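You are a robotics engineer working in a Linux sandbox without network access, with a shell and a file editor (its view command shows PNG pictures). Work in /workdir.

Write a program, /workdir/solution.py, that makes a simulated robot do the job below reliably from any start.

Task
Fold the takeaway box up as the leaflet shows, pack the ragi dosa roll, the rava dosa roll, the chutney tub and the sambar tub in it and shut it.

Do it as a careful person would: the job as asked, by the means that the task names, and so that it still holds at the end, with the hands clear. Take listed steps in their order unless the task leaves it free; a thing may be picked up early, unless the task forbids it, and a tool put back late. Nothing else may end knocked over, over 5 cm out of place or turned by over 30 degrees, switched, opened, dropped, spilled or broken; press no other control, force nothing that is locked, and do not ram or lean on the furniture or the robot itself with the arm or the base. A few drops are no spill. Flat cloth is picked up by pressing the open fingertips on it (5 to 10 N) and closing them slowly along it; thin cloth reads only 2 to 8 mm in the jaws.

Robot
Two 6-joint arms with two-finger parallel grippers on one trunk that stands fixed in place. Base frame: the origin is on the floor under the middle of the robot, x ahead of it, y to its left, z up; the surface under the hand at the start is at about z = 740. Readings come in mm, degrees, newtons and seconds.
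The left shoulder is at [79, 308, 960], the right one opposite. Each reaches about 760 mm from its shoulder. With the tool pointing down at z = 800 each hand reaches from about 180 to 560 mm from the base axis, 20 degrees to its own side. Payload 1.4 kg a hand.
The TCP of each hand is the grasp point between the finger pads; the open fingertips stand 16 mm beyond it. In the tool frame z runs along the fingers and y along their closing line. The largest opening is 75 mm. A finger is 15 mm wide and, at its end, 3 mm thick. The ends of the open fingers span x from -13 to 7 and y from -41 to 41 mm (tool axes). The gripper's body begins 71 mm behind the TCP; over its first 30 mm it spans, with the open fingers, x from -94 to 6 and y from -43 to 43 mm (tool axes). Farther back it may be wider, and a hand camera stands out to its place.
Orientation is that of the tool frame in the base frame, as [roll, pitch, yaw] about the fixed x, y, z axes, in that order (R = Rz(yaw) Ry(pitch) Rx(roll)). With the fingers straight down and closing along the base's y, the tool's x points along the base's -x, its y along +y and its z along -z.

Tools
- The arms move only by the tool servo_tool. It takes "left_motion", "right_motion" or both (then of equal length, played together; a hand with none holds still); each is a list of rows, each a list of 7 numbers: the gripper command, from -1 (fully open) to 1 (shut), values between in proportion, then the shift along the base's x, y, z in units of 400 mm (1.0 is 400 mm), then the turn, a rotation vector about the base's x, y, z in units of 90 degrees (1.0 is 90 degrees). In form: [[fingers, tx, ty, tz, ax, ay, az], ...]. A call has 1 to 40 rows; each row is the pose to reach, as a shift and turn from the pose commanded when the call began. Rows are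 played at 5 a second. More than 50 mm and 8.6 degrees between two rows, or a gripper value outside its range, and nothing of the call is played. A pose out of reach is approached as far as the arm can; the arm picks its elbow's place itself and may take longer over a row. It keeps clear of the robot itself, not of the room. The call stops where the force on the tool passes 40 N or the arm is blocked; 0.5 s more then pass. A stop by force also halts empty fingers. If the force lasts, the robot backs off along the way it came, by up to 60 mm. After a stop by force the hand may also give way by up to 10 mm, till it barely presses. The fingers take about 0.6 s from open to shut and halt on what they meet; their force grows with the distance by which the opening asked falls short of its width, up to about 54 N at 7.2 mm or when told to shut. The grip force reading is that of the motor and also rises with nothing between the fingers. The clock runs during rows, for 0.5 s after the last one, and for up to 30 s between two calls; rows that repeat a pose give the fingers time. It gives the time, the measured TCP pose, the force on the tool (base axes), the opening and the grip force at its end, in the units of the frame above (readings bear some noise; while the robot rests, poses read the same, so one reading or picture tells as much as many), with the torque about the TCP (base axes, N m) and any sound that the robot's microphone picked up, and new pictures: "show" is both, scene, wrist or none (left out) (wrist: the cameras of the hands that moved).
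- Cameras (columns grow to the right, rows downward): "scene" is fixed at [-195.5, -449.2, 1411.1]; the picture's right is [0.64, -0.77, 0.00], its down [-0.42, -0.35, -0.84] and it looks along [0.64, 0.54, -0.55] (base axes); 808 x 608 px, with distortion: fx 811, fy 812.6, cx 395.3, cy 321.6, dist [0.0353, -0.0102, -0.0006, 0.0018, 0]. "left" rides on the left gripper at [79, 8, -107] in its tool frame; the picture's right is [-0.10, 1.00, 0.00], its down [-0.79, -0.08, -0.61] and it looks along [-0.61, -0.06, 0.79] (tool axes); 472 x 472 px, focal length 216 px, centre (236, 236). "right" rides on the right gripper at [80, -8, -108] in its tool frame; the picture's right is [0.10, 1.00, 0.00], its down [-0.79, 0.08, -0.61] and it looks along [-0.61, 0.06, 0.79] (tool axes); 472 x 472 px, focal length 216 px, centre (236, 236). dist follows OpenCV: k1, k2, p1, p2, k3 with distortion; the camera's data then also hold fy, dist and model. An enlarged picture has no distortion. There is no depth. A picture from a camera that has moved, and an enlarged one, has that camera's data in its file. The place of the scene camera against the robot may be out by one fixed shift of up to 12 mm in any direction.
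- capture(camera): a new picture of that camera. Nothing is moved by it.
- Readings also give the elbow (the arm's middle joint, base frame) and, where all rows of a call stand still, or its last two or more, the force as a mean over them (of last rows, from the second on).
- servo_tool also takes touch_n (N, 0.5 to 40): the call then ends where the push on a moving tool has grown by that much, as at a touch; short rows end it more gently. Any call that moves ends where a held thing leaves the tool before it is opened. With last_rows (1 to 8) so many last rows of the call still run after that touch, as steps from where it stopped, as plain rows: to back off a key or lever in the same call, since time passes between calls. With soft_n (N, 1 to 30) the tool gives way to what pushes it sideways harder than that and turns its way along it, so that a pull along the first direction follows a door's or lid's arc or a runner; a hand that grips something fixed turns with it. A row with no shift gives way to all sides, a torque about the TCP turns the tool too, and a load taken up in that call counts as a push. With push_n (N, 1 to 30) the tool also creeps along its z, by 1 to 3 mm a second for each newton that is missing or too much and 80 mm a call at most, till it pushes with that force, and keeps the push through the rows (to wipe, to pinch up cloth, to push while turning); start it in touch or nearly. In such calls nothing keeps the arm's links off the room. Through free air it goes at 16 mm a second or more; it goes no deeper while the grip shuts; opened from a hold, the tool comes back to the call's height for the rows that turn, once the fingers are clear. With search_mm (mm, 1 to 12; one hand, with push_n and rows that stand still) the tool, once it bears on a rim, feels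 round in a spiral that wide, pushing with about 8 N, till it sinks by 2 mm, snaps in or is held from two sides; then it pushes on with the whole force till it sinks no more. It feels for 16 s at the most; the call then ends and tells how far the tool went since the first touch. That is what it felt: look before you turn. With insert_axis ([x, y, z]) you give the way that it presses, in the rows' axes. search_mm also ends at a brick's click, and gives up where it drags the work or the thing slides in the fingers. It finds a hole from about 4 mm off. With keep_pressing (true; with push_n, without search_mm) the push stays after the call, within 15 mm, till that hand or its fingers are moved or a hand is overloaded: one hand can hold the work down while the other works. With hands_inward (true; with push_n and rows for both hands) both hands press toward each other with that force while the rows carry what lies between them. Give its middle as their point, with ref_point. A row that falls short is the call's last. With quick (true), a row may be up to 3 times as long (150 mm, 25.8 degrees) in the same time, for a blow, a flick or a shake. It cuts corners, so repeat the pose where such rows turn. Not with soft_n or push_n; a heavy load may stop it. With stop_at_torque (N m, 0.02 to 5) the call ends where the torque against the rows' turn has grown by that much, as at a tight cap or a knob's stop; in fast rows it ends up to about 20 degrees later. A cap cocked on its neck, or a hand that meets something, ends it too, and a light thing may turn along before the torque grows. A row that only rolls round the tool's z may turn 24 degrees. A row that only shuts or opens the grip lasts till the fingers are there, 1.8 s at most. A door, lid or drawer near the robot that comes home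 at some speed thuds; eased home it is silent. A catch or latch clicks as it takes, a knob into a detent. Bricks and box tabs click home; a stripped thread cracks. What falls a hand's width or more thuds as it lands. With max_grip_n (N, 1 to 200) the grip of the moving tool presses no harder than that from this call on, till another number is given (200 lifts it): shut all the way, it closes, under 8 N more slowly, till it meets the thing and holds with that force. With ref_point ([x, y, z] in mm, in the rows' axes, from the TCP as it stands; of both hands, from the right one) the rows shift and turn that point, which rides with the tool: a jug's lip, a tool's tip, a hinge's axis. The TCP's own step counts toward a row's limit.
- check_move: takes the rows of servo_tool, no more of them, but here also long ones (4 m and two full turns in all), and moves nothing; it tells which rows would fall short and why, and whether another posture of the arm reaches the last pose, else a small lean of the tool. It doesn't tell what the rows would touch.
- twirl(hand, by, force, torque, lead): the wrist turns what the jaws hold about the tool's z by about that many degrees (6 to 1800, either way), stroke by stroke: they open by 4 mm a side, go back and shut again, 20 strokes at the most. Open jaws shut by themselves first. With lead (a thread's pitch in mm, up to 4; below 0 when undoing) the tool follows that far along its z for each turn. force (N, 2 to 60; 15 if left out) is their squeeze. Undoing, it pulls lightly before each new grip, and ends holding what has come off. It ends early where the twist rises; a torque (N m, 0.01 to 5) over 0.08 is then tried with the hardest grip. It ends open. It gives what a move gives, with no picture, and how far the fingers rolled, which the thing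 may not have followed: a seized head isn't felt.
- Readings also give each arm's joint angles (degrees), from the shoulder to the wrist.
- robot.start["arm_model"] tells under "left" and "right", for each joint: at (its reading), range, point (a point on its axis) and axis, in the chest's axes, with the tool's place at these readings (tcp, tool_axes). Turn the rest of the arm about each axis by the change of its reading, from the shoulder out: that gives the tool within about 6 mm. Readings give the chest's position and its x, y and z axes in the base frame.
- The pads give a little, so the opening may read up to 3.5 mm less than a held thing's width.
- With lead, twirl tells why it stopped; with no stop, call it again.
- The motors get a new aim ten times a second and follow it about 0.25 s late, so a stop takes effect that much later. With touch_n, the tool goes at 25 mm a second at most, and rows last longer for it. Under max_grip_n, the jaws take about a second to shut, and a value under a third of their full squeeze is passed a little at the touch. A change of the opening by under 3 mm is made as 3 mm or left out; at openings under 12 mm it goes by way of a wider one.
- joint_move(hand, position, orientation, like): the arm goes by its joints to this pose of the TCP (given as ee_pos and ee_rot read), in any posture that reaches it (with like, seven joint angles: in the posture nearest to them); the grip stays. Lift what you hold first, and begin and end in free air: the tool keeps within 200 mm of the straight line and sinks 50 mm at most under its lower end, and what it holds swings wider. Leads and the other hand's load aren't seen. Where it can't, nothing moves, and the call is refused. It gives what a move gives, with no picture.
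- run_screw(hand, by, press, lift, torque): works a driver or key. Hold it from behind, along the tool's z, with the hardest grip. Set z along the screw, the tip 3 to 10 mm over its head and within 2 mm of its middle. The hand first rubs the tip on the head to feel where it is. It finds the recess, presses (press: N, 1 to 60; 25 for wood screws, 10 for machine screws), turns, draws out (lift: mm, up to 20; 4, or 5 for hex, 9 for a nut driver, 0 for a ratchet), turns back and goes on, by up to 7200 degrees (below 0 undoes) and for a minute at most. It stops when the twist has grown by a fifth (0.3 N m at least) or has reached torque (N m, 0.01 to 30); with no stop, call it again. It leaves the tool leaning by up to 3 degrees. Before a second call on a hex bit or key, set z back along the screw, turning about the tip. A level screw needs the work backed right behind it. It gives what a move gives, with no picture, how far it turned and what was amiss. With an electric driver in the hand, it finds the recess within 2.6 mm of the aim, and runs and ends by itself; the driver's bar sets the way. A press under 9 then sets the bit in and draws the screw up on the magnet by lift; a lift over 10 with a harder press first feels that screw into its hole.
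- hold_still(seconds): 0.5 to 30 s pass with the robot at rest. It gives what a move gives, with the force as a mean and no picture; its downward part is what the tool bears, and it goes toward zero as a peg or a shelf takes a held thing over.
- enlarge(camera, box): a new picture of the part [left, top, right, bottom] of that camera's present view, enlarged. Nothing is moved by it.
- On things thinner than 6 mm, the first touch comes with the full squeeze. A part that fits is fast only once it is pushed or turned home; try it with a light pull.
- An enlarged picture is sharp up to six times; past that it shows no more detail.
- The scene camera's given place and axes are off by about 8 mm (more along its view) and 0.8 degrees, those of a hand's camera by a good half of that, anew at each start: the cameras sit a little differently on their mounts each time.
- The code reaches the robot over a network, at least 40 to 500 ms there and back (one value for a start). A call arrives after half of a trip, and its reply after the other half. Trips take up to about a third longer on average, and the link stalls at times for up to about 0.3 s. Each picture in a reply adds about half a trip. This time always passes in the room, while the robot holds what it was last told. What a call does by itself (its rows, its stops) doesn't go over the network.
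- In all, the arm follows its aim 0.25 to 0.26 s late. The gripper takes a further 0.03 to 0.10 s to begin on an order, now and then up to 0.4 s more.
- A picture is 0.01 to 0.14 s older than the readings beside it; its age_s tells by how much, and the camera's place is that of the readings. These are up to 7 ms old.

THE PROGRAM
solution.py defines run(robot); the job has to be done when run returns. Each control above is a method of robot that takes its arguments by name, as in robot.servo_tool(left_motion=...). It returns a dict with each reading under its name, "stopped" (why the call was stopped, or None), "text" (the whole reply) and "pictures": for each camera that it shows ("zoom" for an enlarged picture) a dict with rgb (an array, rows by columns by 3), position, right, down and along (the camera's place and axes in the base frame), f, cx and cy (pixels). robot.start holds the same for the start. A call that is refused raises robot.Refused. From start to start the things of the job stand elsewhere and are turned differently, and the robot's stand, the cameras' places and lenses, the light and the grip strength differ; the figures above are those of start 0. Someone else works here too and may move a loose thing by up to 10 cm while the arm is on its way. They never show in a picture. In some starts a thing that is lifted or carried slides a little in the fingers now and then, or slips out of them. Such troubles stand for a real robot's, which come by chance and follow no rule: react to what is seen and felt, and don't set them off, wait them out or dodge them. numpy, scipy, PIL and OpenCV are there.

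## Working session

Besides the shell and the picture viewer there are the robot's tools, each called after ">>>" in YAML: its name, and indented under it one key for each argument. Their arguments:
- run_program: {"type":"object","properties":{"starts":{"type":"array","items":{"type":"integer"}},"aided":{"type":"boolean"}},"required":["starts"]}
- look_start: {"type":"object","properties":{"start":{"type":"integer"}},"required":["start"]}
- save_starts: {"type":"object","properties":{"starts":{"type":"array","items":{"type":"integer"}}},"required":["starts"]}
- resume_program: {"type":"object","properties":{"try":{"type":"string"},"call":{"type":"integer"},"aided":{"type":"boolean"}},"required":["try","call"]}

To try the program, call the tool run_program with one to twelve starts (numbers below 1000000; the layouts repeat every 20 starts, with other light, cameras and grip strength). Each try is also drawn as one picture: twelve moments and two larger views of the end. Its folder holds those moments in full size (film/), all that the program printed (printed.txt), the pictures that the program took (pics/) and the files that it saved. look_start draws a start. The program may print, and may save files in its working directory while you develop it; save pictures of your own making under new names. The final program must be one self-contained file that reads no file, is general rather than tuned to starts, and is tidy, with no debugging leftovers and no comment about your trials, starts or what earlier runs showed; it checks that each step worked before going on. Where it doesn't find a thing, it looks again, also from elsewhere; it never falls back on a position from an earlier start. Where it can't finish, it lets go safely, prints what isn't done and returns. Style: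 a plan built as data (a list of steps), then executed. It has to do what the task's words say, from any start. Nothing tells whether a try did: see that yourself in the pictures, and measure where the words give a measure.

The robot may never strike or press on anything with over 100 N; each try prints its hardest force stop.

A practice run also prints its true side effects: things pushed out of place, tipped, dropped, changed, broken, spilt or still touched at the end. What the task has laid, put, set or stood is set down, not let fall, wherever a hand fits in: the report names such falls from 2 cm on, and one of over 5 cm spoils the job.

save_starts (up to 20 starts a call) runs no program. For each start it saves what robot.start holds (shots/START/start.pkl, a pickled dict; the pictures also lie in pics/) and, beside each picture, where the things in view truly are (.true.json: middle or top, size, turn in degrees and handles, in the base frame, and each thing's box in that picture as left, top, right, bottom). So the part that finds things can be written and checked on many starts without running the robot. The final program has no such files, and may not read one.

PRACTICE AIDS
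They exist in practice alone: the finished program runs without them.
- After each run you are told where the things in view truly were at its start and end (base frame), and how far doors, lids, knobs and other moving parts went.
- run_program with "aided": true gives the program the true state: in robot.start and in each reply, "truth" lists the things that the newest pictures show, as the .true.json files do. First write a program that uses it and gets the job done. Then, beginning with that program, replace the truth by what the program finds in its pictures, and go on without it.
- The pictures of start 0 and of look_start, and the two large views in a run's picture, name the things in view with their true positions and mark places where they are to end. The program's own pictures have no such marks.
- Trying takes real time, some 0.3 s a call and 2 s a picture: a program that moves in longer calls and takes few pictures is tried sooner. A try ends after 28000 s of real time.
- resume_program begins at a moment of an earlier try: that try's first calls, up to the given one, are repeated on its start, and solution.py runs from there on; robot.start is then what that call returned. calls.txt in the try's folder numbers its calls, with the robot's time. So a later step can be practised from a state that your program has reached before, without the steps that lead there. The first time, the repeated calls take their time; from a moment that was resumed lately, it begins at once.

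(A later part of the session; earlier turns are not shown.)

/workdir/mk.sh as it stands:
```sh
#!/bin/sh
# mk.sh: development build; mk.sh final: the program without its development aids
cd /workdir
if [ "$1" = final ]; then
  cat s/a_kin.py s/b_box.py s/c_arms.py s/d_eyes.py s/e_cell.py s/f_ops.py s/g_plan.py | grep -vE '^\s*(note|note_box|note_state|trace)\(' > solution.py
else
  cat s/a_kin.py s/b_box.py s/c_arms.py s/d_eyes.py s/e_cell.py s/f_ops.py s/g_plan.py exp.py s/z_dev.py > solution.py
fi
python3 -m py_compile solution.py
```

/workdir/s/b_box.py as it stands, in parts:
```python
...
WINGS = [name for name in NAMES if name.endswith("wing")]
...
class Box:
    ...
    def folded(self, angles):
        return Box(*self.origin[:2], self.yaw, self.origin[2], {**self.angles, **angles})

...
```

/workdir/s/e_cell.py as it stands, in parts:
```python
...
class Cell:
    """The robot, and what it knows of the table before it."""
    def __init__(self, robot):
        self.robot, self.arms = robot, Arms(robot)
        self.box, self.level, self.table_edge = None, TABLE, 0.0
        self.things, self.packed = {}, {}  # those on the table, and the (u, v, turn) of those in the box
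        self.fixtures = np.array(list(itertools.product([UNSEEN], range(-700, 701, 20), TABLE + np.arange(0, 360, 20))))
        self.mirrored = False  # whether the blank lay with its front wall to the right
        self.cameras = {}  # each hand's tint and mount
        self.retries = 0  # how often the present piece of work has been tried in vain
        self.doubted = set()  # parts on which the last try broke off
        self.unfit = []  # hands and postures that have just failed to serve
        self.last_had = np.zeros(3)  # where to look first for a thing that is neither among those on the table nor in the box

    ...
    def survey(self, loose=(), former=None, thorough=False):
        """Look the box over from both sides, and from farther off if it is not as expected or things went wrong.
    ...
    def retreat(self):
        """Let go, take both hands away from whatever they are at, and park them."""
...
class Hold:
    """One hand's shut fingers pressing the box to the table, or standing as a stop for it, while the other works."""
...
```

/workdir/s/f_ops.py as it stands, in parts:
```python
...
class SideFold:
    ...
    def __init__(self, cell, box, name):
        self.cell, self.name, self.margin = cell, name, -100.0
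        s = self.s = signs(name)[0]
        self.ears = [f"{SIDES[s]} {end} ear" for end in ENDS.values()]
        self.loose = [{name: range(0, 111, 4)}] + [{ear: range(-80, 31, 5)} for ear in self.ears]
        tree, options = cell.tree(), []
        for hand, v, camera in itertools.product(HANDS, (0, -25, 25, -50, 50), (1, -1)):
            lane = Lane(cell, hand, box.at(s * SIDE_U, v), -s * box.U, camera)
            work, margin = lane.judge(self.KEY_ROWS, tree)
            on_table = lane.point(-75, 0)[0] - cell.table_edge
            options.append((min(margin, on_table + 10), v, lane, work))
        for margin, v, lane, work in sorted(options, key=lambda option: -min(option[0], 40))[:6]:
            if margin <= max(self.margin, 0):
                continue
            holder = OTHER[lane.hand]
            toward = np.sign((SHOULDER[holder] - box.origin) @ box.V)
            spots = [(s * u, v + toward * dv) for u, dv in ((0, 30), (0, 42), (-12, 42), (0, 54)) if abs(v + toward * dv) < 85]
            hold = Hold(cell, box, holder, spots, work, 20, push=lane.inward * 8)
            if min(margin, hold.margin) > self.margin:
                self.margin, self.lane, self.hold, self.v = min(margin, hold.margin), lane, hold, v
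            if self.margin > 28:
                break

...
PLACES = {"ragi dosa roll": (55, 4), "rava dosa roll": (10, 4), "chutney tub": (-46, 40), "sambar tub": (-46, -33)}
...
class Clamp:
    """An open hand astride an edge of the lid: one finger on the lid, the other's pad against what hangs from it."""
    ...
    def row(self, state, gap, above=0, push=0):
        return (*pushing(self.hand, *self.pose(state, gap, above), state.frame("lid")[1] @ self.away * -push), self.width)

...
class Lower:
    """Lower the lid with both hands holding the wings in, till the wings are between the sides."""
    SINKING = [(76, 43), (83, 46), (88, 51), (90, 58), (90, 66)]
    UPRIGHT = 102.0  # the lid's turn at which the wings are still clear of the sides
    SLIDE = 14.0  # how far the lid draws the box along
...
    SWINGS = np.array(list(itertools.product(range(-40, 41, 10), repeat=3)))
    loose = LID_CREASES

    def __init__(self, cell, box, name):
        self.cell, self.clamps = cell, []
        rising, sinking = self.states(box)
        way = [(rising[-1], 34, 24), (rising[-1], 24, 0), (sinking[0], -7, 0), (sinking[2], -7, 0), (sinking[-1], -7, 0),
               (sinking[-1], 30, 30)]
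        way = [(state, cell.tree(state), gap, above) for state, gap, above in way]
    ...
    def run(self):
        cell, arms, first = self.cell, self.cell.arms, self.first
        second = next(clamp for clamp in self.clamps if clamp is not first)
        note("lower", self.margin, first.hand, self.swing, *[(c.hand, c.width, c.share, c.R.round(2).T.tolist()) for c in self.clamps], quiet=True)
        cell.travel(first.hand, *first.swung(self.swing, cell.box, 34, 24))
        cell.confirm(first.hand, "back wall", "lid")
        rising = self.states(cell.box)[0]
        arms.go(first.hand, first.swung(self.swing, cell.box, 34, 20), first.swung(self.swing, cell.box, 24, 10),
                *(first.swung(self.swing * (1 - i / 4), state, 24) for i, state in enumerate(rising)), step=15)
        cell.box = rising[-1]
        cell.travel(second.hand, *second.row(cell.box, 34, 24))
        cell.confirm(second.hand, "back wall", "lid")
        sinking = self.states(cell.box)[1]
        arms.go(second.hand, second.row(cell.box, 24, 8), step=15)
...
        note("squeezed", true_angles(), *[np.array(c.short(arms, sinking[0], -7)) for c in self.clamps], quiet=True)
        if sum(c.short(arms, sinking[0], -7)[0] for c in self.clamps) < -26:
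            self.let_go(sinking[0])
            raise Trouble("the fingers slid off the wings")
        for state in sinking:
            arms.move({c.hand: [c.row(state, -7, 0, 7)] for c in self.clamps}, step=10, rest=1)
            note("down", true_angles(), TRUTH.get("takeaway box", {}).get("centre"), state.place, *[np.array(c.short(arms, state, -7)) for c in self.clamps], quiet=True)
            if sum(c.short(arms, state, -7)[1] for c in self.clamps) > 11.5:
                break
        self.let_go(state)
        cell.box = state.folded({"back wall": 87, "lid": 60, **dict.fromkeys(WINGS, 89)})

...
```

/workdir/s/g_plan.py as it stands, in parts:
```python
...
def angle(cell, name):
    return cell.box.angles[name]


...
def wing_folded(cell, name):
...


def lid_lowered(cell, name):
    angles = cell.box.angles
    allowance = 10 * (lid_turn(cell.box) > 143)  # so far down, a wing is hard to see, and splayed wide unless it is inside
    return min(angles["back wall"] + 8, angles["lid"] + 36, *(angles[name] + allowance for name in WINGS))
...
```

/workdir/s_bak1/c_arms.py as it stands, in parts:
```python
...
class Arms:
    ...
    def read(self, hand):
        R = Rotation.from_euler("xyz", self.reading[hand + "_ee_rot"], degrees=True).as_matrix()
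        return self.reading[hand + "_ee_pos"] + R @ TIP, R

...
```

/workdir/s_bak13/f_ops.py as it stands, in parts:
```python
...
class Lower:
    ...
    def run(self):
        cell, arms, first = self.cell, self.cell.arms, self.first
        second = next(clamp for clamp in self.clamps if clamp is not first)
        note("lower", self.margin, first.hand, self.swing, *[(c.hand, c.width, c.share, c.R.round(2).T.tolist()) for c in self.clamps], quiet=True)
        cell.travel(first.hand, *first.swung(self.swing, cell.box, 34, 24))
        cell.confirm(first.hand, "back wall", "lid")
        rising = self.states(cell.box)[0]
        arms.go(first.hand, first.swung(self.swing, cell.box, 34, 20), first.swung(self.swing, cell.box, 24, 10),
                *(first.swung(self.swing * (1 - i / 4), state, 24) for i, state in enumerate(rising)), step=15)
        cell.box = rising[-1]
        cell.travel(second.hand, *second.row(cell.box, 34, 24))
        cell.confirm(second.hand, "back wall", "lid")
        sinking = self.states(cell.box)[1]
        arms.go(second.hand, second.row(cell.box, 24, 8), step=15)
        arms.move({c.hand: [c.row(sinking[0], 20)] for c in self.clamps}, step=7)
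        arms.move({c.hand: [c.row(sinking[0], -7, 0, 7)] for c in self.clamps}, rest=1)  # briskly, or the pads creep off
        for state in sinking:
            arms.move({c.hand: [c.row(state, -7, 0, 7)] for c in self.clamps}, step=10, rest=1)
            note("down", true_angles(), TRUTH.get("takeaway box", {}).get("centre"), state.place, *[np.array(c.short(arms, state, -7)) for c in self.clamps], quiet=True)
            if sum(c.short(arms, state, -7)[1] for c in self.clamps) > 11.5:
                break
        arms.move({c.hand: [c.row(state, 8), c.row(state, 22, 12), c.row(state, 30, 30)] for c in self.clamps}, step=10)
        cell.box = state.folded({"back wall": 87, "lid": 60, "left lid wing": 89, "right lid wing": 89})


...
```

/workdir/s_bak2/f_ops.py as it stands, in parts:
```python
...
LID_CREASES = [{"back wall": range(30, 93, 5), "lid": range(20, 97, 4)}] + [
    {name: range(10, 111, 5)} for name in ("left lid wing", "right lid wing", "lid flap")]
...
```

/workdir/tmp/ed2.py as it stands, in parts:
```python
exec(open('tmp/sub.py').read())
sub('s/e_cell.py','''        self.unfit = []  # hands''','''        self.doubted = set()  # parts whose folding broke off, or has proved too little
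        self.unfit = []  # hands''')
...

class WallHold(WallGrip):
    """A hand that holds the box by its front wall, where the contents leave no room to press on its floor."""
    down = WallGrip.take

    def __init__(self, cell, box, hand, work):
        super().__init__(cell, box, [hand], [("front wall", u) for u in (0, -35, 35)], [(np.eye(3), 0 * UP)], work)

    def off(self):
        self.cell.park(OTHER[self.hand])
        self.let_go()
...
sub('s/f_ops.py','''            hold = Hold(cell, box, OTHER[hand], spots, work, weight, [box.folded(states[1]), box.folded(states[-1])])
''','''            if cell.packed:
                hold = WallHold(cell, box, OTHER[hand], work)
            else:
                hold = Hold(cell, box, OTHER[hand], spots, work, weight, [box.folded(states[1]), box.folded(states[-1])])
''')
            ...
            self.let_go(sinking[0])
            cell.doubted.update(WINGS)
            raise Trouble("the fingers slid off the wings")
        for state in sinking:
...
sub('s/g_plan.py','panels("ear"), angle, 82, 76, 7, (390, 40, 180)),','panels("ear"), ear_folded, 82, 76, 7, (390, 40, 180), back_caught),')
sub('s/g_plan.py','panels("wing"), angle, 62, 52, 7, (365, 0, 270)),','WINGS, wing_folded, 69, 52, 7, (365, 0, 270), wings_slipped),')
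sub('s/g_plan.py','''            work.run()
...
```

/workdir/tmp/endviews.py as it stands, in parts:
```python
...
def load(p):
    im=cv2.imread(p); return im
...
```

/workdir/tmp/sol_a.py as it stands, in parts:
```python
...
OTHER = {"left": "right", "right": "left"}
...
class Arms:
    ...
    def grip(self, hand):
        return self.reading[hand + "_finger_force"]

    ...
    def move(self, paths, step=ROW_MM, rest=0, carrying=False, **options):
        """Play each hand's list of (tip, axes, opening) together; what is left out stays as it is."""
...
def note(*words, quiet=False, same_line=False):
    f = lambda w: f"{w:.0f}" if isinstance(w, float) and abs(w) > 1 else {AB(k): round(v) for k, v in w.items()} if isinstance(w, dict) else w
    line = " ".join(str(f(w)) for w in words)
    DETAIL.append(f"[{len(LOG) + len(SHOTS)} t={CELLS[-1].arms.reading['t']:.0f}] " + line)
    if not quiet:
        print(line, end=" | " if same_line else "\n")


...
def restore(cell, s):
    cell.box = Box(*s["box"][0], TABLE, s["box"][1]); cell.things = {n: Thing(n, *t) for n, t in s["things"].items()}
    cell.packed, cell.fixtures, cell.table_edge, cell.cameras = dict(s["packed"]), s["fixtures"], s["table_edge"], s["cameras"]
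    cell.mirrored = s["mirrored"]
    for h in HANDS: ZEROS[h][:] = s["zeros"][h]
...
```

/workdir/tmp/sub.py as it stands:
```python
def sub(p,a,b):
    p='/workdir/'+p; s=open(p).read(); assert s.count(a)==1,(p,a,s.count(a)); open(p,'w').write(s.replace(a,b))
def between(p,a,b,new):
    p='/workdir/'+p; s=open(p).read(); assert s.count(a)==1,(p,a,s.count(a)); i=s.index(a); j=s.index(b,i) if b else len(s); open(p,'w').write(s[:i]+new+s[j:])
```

```bash
cd /workdir; cat > tmp/ed3.py <<'E'
exec(open('tmp/sub.py').read())
s=open('s/e_cell.py').read(); open('s/e_cell.py','w').write(s[:s.index('\n\nclass WallHold')])
sub('s/e_cell.py','parts whose folding broke off, or has proved too little','parts on which the last try broke off')
sub('s/f_ops.py','''            if cell.packed:
                hold = WallHold(cell, box, OTHER[hand], work)
            else:
                hold = Hold(''','''            hold = Hold(''')
sub('s/f_ops.py','''            cell.doubted.update(WINGS)
''','')
sub('s/f_ops.py','''        arms.move({c.hand: [c.row(sinking[0], 20)] for c in self.clamps}, step=7)
        arms.move({c.hand: [c.row(sinking[0], -7, 0, 7)] for c in self.clamps}, rest=1)  # briskly, or the pads creep off
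''','''        ahead = dict(zip((first, second), self.LEADS[cell.retries % len(self.LEADS)]))
        arms.move({c.hand: [c.row(sinking[0], 20, -ahead[c])] for c in self.clamps}, step=7)
        arms.move({c.hand: [c.row(sinking[0], -7, -ahead[c], 7)] for c in self.clamps}, rest=1)  # briskly, or the pads creep off
''')
sub('s/f_ops.py','''    SLIDE = 14.0  # how far the lid draws the box along
''','''    SLIDE = 14.0  # how far the lid draws the box along
    LEADS = [(0, 0), (0, 7), (7, 0), (0, 12)]  # how much deeper each hand reaches along its wing, try after try
''')
sub('s/g_plan.py','''    return angle(cell, name) - 8 * (name in cell.doubted)


def wings_slipped(cell):
    return any(name in cell.doubted for name in WINGS)
''','''    """A fold that broke off counts for less; once the flap is folded, it is in the way of any further grip."""
    return angle(cell, name) - 8 * (name in cell.doubted) + 15 * (angle(cell, "lid flap") > 45)
''')
sub('s/g_plan.py',', wings_slipped)',')')
E
python3 tmp/ed3.py; tail -3 s/e_cell.py
cat > exp.py <<'E'


def run(robot):
    cell = Cell(robot)
    s = pickle.load(open("/workdir/tmp/off_110_start219.pkl", "rb"))
    s["box"] = ((385.0, 0.0, 268.0), pickle.load(open("/workdir/tmp/b219_827.pkl", "rb"))[1])
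    s["things"] = {"platter": s["things"]["platter"]}
    s["packed"] = {n: (*p, 0) for n, p in PLACES.items()}
    restore(cell, s)
    arms, short = cell.arms, Clamp.short
    Clamp.short = lambda c, *a: (short(c, *a)[0] - 100, short(c, *a)[1])
    for k in (1, 3, 2, 0, 1):
        cell.retries = k
        try:
            work = Lower(cell, cell.box, "lid")
            note("TRY", k, work.margin, quiet=True)
            work.run()
        except Trouble as trouble:
            print(trouble)
            cell.retreat()
        cell.survey(LID_CREASES, cell.box.folded(s["box"][1]))
E
./mk.sh
cat > tmp/w4.py <<'E'
import glob,re
def g(line,n):
    m=re.search(r' '+n+r'=(-?\d+)(?:\((-?\d+)\))?',line)
    return (int(m.group(1)),int(m.group(2) or m.group(1))) if m else (0,0)
for d in sorted(glob.glob('runs/*/detail.txt')):
    if not '082'<=d[5:8]<'111': continue
    det=open(d).read().split('\n')
    for k,l in enumerate(det):
        m=re.search(r'\] arrange (left|right) lid wing',l)
        if not m: continue
        n=m.group(1)[0]+'lw'
        prev=next((x for x in det[k::-1] if '] survey' in x),''); j=next((i for i in range(k,len(det)) if '] survey' in det[i]),None)
        if j and g(prev,n)[0]>=52: print(d[5:-11],n,g(prev,n),'flap',g(prev,'lf')[1],'->',g(det[j],n),[re.search(r'top \S+',x).group(0) for x in det[k:j] if ' top' in x])
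E
python3 tmp/w4.py
```

```text
        self.cell.arms.go(self.hand, (tip, R, 32), rest=2)
        self.cell.arms.go(self.hand, (tip - 65 * R[:, 2],), step=25)

082_start50 rlw (61, 77) flap -6 -> (65, 74) []
082_start52 llw (55, 55) flap -7 -> (78, 78) ['top 2']
083_start68 llw (55, 55) flap -17 -> (81, 81) ['top 2']
083_start68 rlw (55, 55) flap -16 -> (75, 75) ['top 2']
083_start79 rlw (55, 55) flap -5 -> (58, 53) []
083_start79 rlw (58, 53) flap -6 -> (72, 72) ['top 2']
084_start72 rlw (52, 52) flap -8 -> (77, 70) ['top 2']
084_start88 llw (52, 52) flap -5 -> (71, 71) ['top 2']
086_start100 rlw (52, 52) flap 0 -> (78, 78) ['top 2']
086_start100 llw (54, 54) flap -5 -> (72, 72) ['top 2']
086_start104 rlw (60, 60) flap 0 -> (65, 78) ['top 2']
086_start122 llw (54, 54) flap 0 -> (78, 82) ['top 2']
086_start133 rlw (52, 52) flap -4 -> (77, 77) ['top 2']
106_start154 rlw (57, 57) flap -4 -> (78, 78) ['top 2']
108_start160 llw (56, 56) flap 0 -> (75, 75) ['top 2']
108_start162 rlw (58, 58) flap -3 -> (78, 78) ['top 2']
108_start171 llw (56, 56) flap -4 -> (74, 74) ['top 2']
108_start175 rlw (56, 56) flap -5 -> (73, 73) ['top 2']
```

>>> resume_program:
  try: "110_start219"
  call: 776
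  aided: true

```text
start 219: the program crashed; ended at 1527 s after 68 calls; force stops 2, the hardest at 40 N; side effects: none; picture: runs/113_start219/film.png
truly, at the start (base frame, mm): takeaway box middle [349.0, 138.0, 741.0], turned 173.0 degrees; ragi dosa roll middle [309.0, -444.0, 756.0], turned 100.0 degrees; takeaway box inside top [349.0, 136.0, 743.0], turned 173.0 degrees; rava dosa roll middle [301.0, -384.0, 756.0], turned 97.0 degrees; chutney tub middle [538.0, 378.0, 754.0], turned 66.0 degrees; sambar tub middle [231.0, 498.0, 754.0], turned -67.0 degrees; steel dosa platter middle [305.0, -414.0, 744.0], turned 98.0 degrees; takeaway box lid flap middle [303.0, -214.0, 741.0], turned to 0.0 degrees (shut 90.0, open 0.0); takeaway box right front ear middle [248.0, 275.0, 741.0], turned to -0.0 degrees (shut 90.0, open 0.0); takeaway box inner wall middle [372.0, 319.0, 741.0], turned to -0.0 degrees (shut 90.0, open 0.0); takeaway box wall top middle [369.0, 290.0, 741.0], turned to -0.0 degrees (shut 90.0, open 0.0); takeaway box front wall middle [365.0, 260.0, 741.0], turned to -0.0 degrees (shut 90.0, open 0.0); takeaway box lid middle [318.0, -101.0, 741.0], turned to 0.0 degrees (shut 90.0, open 0.0); takeaway box left lid wing middle [424.0, -119.0, 741.0], turned to 0.0 degrees (shut 90.0, open 0.0); takeaway box right side middle [232.0, 153.0, 741.0], turned to 0.0 degrees (shut 90.0, open 0.0); takeaway box right lid wing middle [210.0, -91.0, 741.0], turned to 0.0 degrees (shut 90.0, open 0.0)
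truly, at the end (base frame, mm): takeaway box middle [374.0, -37.0, 741.0], turned -99.0 degrees; ragi dosa roll middle [368.0, -93.0, 755.0], turned 81.0 degrees; takeaway box inside top [375.0, -37.0, 743.0], turned -99.0 degrees; rava dosa roll middle [377.0, -47.0, 755.0], turned 80.0 degrees; chutney tub middle [422.0, -2.0, 757.0], turned 29.0 degrees; sambar tub middle [351.0, 10.0, 757.0], turned 174.0 degrees; steel dosa platter middle [305.0, -414.0, 744.0], turned 98.0 degrees; takeaway box right side middle [359.0, -127.0, 768.0], turned to 90.1 degrees (shut 90.0, open 0.0); takeaway box right lid wing middle [482.0, -150.0, 877.0], turned to 68.9 degrees (shut 90.0, open 0.0); takeaway box right back ear middle [456.0, -113.0, 768.0], turned to 89.2 degrees (shut 90.0, open 0.0); takeaway box left side middle [388.0, 54.0, 768.0], turned to 89.2 degrees (shut 90.0, open 0.0); takeaway box wall top middle [281.0, -22.0, 795.0], turned to 83.1 degrees (shut 90.0, open 0.0); takeaway box left lid wing middle [512.0, 39.0, 877.0], turned to 63.2 degrees (shut 90.0, open 0.0); takeaway box inner wall middle [285.0, -23.0, 769.0], turned to 96.0 degrees (shut 90.0, open 0.0); takeaway box front wall middle [278.0, -22.0, 768.0], turned to 89.5 degrees (shut 90.0, open 0.0); takeaway box lid flap middle [507.0, -58.0, 973.0], turned to 66.8 degrees (shut 90.0, open 0.0)
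truly, parts that move: takeaway box lid flap turns from 90 (shut) to 0 (open) degrees: 0 at the start, 0 to 67.4 on the way, 66.8 at the end; takeaway box right front ear turns from 90 (shut) to 0 (open) degrees: -0 at the start, -0 to -0 on the way, -0 at the end; takeaway box inner wall turns from 90 (shut) to 0 (open) degrees: -0 at the start, -0 to 96.1 on the way, 96 at the end; takeaway box wall top turns from 90 (shut) to 0 (open) degrees: -0 at the start, -0 to 83.1 on the way, 83.1 at the end; takeaway box front wall turns from 90 (shut) to 0 (open) degrees: -0 at the start, -0 to 89.5 on the way, 89.5 at the end; takeaway box lid turns from 90 (shut) to 0 (open) degrees: 0 at the start, 0 to 49.5 on the way, 36.3 at the end; takeaway box left lid wing turns from 90 (shut) to 0 (open) degrees: 0 at the start, 0 to 63.3 on the way, 63.2 at the end; takeaway box right side turns from 90 (shut) to 0 (open) degrees: 0 at the start, 0 to 90.2 on the way, 90.1 at the end
the fingers slid off the wings
stopped in row 8 (left hand): the force on the tool passed its limit at 40 N (the readings are from after the stop); the commanded pose is now the measured one
the fingers slid off the wings
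Traceback (most recent call last):
  File "solution.py", line 2391, in run
    _run(robot)
    ~~~~^^^^^^^
  File "solution.py", line 2308, in run
    work.run()
    ~~~~~~~~^^
  File "solution.py", line 2048, in run
    cell, arms, first = self.cell, self.cell.arms, self.first
                                                   ^^^^^^^^^^
AttributeError: 'Lower' object has no attribute 'first'
```

```bash
cd /workdir; grep -E "TRY|squeezed|\] lower|survey" $(ls -d runs/11[3-9]_start219 | tail -1)/detail.txt | cut -c1-170
```

```text
[0 t=1398] TRY 1 10
[0 t=1398] lower 10 right [ 20 -10 -20] ('left', 63, 0.35, [[0.49, 0.66, 0.57], [-0.76, -0.0, 0.65], [0.43, -0.75, 0.5]]) ('right', 63, 0.35, [[-0.49, 0.66, 0.57], [-0.76
[10 t=1412] squeezed bw=69 lbe=88 llw=63 ls=89 l=50 lf=67 rbe=89 rlw=69 rs=90 [-116.6   -1.8] [-116.5    1.7]
[23 t=1439] survey [374.   1. 268.] [-8.6  6.7  1.3] [0.83, 0.91] fw=90 wt=89(83) iw=89(96) bw=45 l=36 lf=67 rs=93 rlw=70 rfe=90 rbe=88 ls=90 llw=65 lfe=89 lbe=83(86)
[23 t=1439] TRY 3 20
[23 t=1439] lower 20 right [ 10 -10 -10] ('left', 63, 0.35, [[0.49, 0.66, 0.57], [-0.76, -0.0, 0.65], [0.43, -0.75, 0.5]]) ('right', 52, 0.35, [[-0.49, 0.66, 0.57], [-0.7
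[31 t=1452] squeezed bw=67 lbe=88 llw=63 ls=89 l=47 lf=67 rbe=89 rlw=69 rs=90 [-118.    -2.1] [-115.6    2.2]
[44 t=1481] survey [369. -16. 266.] [-8.1  4.8  1.8] [0.84, 0.92] fw=91 wt=89(83) iw=89(96) bw=45 l=37 lf=67 rs=93 rlw=59(69) rfe=90 rbe=88 ls=90 llw=64 lfe=89 lbe=83
[44 t=1481] TRY 2 13
[44 t=1481] lower 13 right [  0 -10 -10] ('left', 63, 0.35, [[0.49, 0.66, 0.57], [-0.76, -0.0, 0.65], [0.43, -0.75, 0.5]]) ('right', 52, 0.35, [[-0.22, 0.74, 0.63], [-0.7
[54 t=1499] squeezed bw=68 lbe=88 llw=63 ls=89 l=48 lf=67 rbe=89 rlw=69 rs=90 [-117.3   -0.7] [-115.6   -2.9]
[68 t=1527] survey [366. -28. 263.] [-8.3  9.4  1.9] [0.81, 0.93] fw=90 wt=89(83) iw=89(96) bw=45 l=38 lf=66 rs=93(90) rlw=64(69) rfe=90 rbe=88 ls=91 llw=68(63) lfe=89 lb
[68 t=1527] TRY 0 -4
```

```bash
cd /workdir && cat mk.sh && wc -l s/*.py && cat exp.py && grep -n "class Lower" -A 210 s/f_ops.py
```

```text
#!/bin/sh
# mk.sh: development build; mk.sh final: the program without its development aids
cd /workdir
if [ "$1" = final ]; then
  cat s/a_kin.py s/b_box.py s/c_arms.py s/d_eyes.py s/e_cell.py s/f_ops.py s/g_plan.py | grep -vE '^\s*(note|note_box|note_state|trace)\(' > solution.py
else
  cat s/a_kin.py s/b_box.py s/c_arms.py s/d_eyes.py s/e_cell.py s/f_ops.py s/g_plan.py exp.py s/z_dev.py > solution.py
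fi
python3 -m py_compile solution.py
   192 s/a_kin.py
   104 s/b_box.py
   154 s/c_arms.py
   410 s/d_eyes.py
   427 s/e_cell.py
   861 s/f_ops.py
   143 s/g_plan.py
    82 s/z_dev.py
  2373 total


def run(robot):
    cell = Cell(robot)
    s = pickle.load(open("/workdir/tmp/off_110_start219.pkl", "rb"))
    s["box"] = ((385.0, 0.0, 268.0), pickle.load(open("/workdir/tmp/b219_827.pkl", "rb"))[1])
    s["things"] = {"platter": s["things"]["platter"]}
    s["packed"] = {n: (*p, 0) for n, p in PLACES.items()}
    restore(cell, s)
    arms, short = cell.arms, Clamp.short
    Clamp.short = lambda c, *a: (short(c, *a)[0] - 100, short(c, *a)[1])
    for k in (1, 3, 2, 0, 1):
        cell.retries = k
        try:
            work = Lower(cell, cell.box, "lid")
            note("TRY", k, work.margin, quiet=True)
            work.run()
        except Trouble as trouble:
            print(trouble)
            cell.retreat()
        cell.survey(LID_CREASES, cell.box.folded(s["box"][1]))
716:class Lower:
717-    """Lower the lid with both hands holding the wings in, till the wings are between the sides."""
718-    SINKING = [(76, 43), (83, 46), (88, 51), (90, 58), (90, 66)]
719-    UPRIGHT = 102.0  # the lid's turn at which the wings are still clear of the sides
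720-    SLIDE = 14.0  # how far the lid draws the box along
721-    LEADS = [(0, 0), (0, 7), (7, 0), (0, 12)]  # how much deeper each hand reaches along its wing, try after try
722-    SWINGS = np.array(list(itertools.product(range(-40, 41, 10), repeat=3)))
723-    loose = LID_CREASES
724-
725-    def __init__(self, cell, box, name):
726-        self.cell, self.clamps = cell, []
727-        rising, sinking = self.states(box)
728-        way = [(rising[-1], 34, 24), (rising[-1], 24, 0), (sinking[0], -7, 0), (sinking[2], -7, 0), (sinking[-1], -7, 0),
729-               (sinking[-1], 30, 30)]
730-        way = [(state, cell.tree(state), gap, above) for state, gap, above in way]
731-        for hand in HANDS:
732-            side = int(np.sign(box.U[1] * SHOULDER[hand][1])) or 1
733-            self.clamps.append(Clamp(hand, (side * WING_U, LID_V + 124), (side, 0), way, (23, 40), (0, 0.35)))
734-            self.margin = min(clamp.margin for clamp in self.clamps)
735-            if self.margin <= 0:
736-                return
737-        _, margin, self.swing, self.first = max((self.lifting(clamp, rising) for clamp in self.clamps), key=lambda way: way[0])
738-        self.margin = min(self.margin, margin, max(Shut(cell, sinking[-1], name).margin, 0) + 6,
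739-                          *(arm_gap(self.clamps[0].balls[i], self.clamps[1].balls[i]) + 14 for i in (-4, -3, -2)))
740-
741-    def lifting(self, clamp, rising):
742-        """How a hand had best be turned at first to reach behind the lid, which leans away: score, margin, turn, clamp."""
743-        margin = np.full(len(self.SWINGS), 40.0)
744-        for share, state, gap, above in [(1, rising[0], 34, 24), *zip((1, 0.75, 0.5), rising, [24] * 3, [8] * 3)]:
745-            balls, room = body(clamp.hand, *clamp.swung(share * self.SWINGS, state, gap, above))
746-            margin = np.minimum.reduce([margin, room + 4, 3 * clearance(balls, self.cell.tree(state)) + 18])
747-        score = np.minimum(margin, 20) - 0.15 * norm(self.SWINGS)
748-        return score.max(), margin[np.argmax(score)], self.SWINGS[np.argmax(score)], clamp
749-
750-    def states(self, box):
751-        """The box on the lid's way up to where the wings are squeezed in, and on its way down from there."""
752-        first = np.array([box.angles["back wall"], box.angles["lid"]])
753-        last = first + max(self.UPRIGHT - lid_turn(box), 0) * np.array([0.72, 0.28])
754-        rising = [box.folded({"back wall": a, "lid": b}) for a, b in np.linspace(first, last, 5)]
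755-        inside = rising[-1].folded(dict.fromkeys(WINGS, 100))
756-        places = box.at(0, np.linspace(0, -self.SLIDE, len(self.SINKING)))
757-        return rising, [inside] + [inside.moved(x, y, box.yaw).folded({"back wall": a, "lid": b})
758-                                   for (x, y, _), (a, b) in zip(places, self.SINKING)]
759-
760-    def run(self):
761-        cell, arms, first = self.cell, self.cell.arms, self.first
762-        second = next(clamp for clamp in self.clamps if clamp is not first)
763-        note("lower", self.margin, first.hand, self.swing, *[(c.hand, c.width, c.share, c.R.round(2).T.tolist()) for c in self.clamps], quiet=True)
764-        cell.travel(first.hand, *first.swung(self.swing, cell.box, 34, 24))
765-        cell.confirm(first.hand, "back wall", "lid")
766-        rising = self.states(cell.box)[0]
767-        arms.go(first.hand, first.swung(self.swing, cell.box, 34, 20), first.swung(self.swing, cell.box, 24, 10),
768-                *(first.swung(self.swing * (1 - i / 4), state, 24) for i, state in enumerate(rising)), step=15)
769-        cell.box = rising[-1]
770-        cell.travel(second.hand, *second.row(cell.box, 34, 24))
771-        cell.confirm(second.hand, "back wall", "lid")
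772-        sinking = self.states(cell.box)[1]
773-        arms.go(second.hand, second.row(cell.box, 24, 8), step=15)
774-        ahead = dict(zip((first, second), self.LEADS[cell.retries % len(self.LEADS)]))
775-        arms.move({c.hand: [c.row(sinking[0], 20, -ahead[c])] for c in self.clamps}, step=7)
776-        arms.move({c.hand: [c.row(sinking[0], -7, -ahead[c], 7)] for c in self.clamps}, rest=1)  # briskly, or the pads creep off
777-        note("squeezed", true_angles(), *[np.array(c.short(arms, sinking[0], -7)) for c in self.clamps], quiet=True)
778-        if sum(c.short(arms, sinking[0], -7)[0] for c in self.clamps) < -26:
779-            self.let_go(sinking[0])
780-            raise Trouble("the fingers slid off the wings")
781-        for state in sinking:
782-            arms.move({c.hand: [c.row(state, -7, 0, 7)] for c in self.clamps}, step=10, rest=1)
783-            note("down", true_angles(), TRUTH.get("takeaway box", {}).get("centre"), state.place, *[np.array(c.short(arms, state, -7)) for c in self.clamps], quiet=True)
784-            if sum(c.short(arms, state, -7)[1] for c in self.clamps) > 11.5:
785-                break
786-        self.let_go(state)
787-        cell.box = state.folded({"back wall": 87, "lid": 60, **dict.fromkeys(WINGS, 89)})
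788-
789-    def let_go(self, state):
790-        self.cell.arms.move({c.hand: [c.row(state, 8), c.row(state, 22, 12), c.row(state, 30, 30)] for c in self.clamps}, step=10)
791-
792-
793-class Shut:
794-    """One hand stands behind the box while the other tucks the flap in and presses the lid home."""
795-    loose = LID_CREASES
796-
797-    def __init__(self, cell, box, name):
798-        self.cell, self.margin = cell, -100.0
799-        way = [(self.sprung(box), 30, 30), (self.state(box, 69, box.angles["lid flap"]), 28, 0), (self.state(box, 69), -12, 0),
800-               (self.state(box, 81), -12, 0), (self.state(box, 81), 5, 70)]
801-        way = [(state, cell.tree(state), gap, above) for state, gap, above in way]
802-        for u, hand in itertools.product((0, -30, 30), HANDS):
803-            clamp = Clamp(hand, (u, FLAP_V), (0, 1), way, (20, 28), (1,))
804-            if clamp.margin > max(self.margin, 0):
805-                hold = Hold(cell, box, OTHER[hand], [(u, END_V + CARD)], clamp.balls, 12, facing=-box.V)
806-                if min(clamp.margin, hold.margin) > self.margin:
807-                    self.margin, self.clamp, self.hold = min(clamp.margin, hold.margin), clamp, hold
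808-            if self.margin >= GOOD:
809-                break
810-
811-    @staticmethod
812-    def state(box, lid, flap=110):
813-        return box.folded({"back wall": 90, "lid": lid, "lid flap": flap})
814-
815-    @staticmethod
816-    def sprung(box):
817-        """The lid is held down by friction alone, and may spring up this far at a touch."""
818-        return box.folded({"lid": min(box.angles["lid"], 44)})
819-
820-    def tuck(self):
821-        """Bend the flap in and lower it behind the front wall; where it lands on the wall, bend it farther."""
822-        arms, clamp, box = self.cell.arms, self.clamp, self.cell.box
823-        start, high = self.state(box, max(lid_turn(box) - 89, 69)), self.state(box, 69)
824-        arms.go(clamp.hand, clamp.row(box, 28, 12), clamp.row(start, 28), step=10, rest=1)
825-        for gap, push in ((-11, 7), (-15, 10), (-19, 13)):
826-            arms.go(clamp.hand, clamp.row(start, gap / 2, 0, push / 2), clamp.row(high, gap, 0, push), step=6, rest=2)
827-            for start in [self.state(box, lid) for lid in (73, 77, 79, 81)]:
828-                note("in", true_angles(), TRUTH.get("takeaway box", {}).get("centre"), np.array(clamp.short(arms, start, gap)), quiet=True)
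829-                arms.go(clamp.hand, clamp.row(start, gap, 0, push), step=6, rest=1)
830-                if clamp.short(arms, start, gap)[1] > 5:
831-                    break
832-            else:
833-                note("in", true_angles(), TRUTH.get("takeaway box", {}).get("centre"), np.array(clamp.short(arms, start, gap)), quiet=True)
834-                return arms.go(clamp.hand, clamp.row(start, 0), clamp.row(start, 10, 6), clamp.row(start, 12, 30),
835-                               clamp.row(high, 22, 36), step=8)
836-        raise Trouble("the flap does not go in")
837-
838-    def run(self):
839-        cell, arms, clamp, hand = self.cell, self.cell.arms, self.clamp, self.clamp.hand
840-        note("shut", self.margin, hand, clamp.point, clamp.width, clamp.R.round(2).T.tolist(), self.hold.R[:, 2].round(2).tolist(), quiet=True)
841-        self.hold.down()
842-        sprung = self.sprung(cell.box)
843-        arms.travel(hand, *clamp.row(sprung, 30, 30), cKDTree(np.vstack([cell.tree(cell.box).data, sprung.points()])), cell.level)
844-        cell.confirm(hand, "lid", "back wall", "lid flap")
845-        if lid_turn(cell.box) < 126:
846-            raise Trouble("the lid has sprung open")
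847-        arms.go(hand, *(clamp.row(cell.box.folded({"lid": lid}), 30, 30)
848-                        for lid in np.linspace(sprung.angles["lid"], cell.box.angles["lid"], 4)), step=15)
849-        cell.confirm(hand, "lid", "back wall", "lid flap", sure=0)
850-        if lid_turn(cell.box) < 171 or cell.box.angles["lid flap"] < 67:
851-            self.tuck()
852-        R = clamp.pose(self.state(cell.box, 81), 0)[1]
853-        cell.box = self.state(cell.box, 90, 90)
854-        spot = cell.box.on("lid", (clamp.point[0], FLAP_V - 35)) + UP * (CARD / 2 + overhang(R))
855-        arms.go(hand, (spot + UP * 80, R), (None, None, 0), rest=3)  # the jaws shut well clear of the lid's edge
856-        note("off", true_angles(), TRUTH.get("takeaway box", {}).get("centre"), quiet=True)
857-        arms.go(hand, (spot + UP * 8,), pushing(hand, spot, R, -5 * UP), step=7, rest=2)
858-        note("home", true_angles(), TRUTH.get("takeaway box", {}).get("centre"), arms.pose(hand)[0] - spot, quiet=True)
859-        arms.go(hand, (spot + UP * 5, R), (spot + UP * 60,), step=12)
860-        self.hold.off()
861-        note("free", true_angles(), TRUTH.get("takeaway box", {}).get("centre"), quiet=True)
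```

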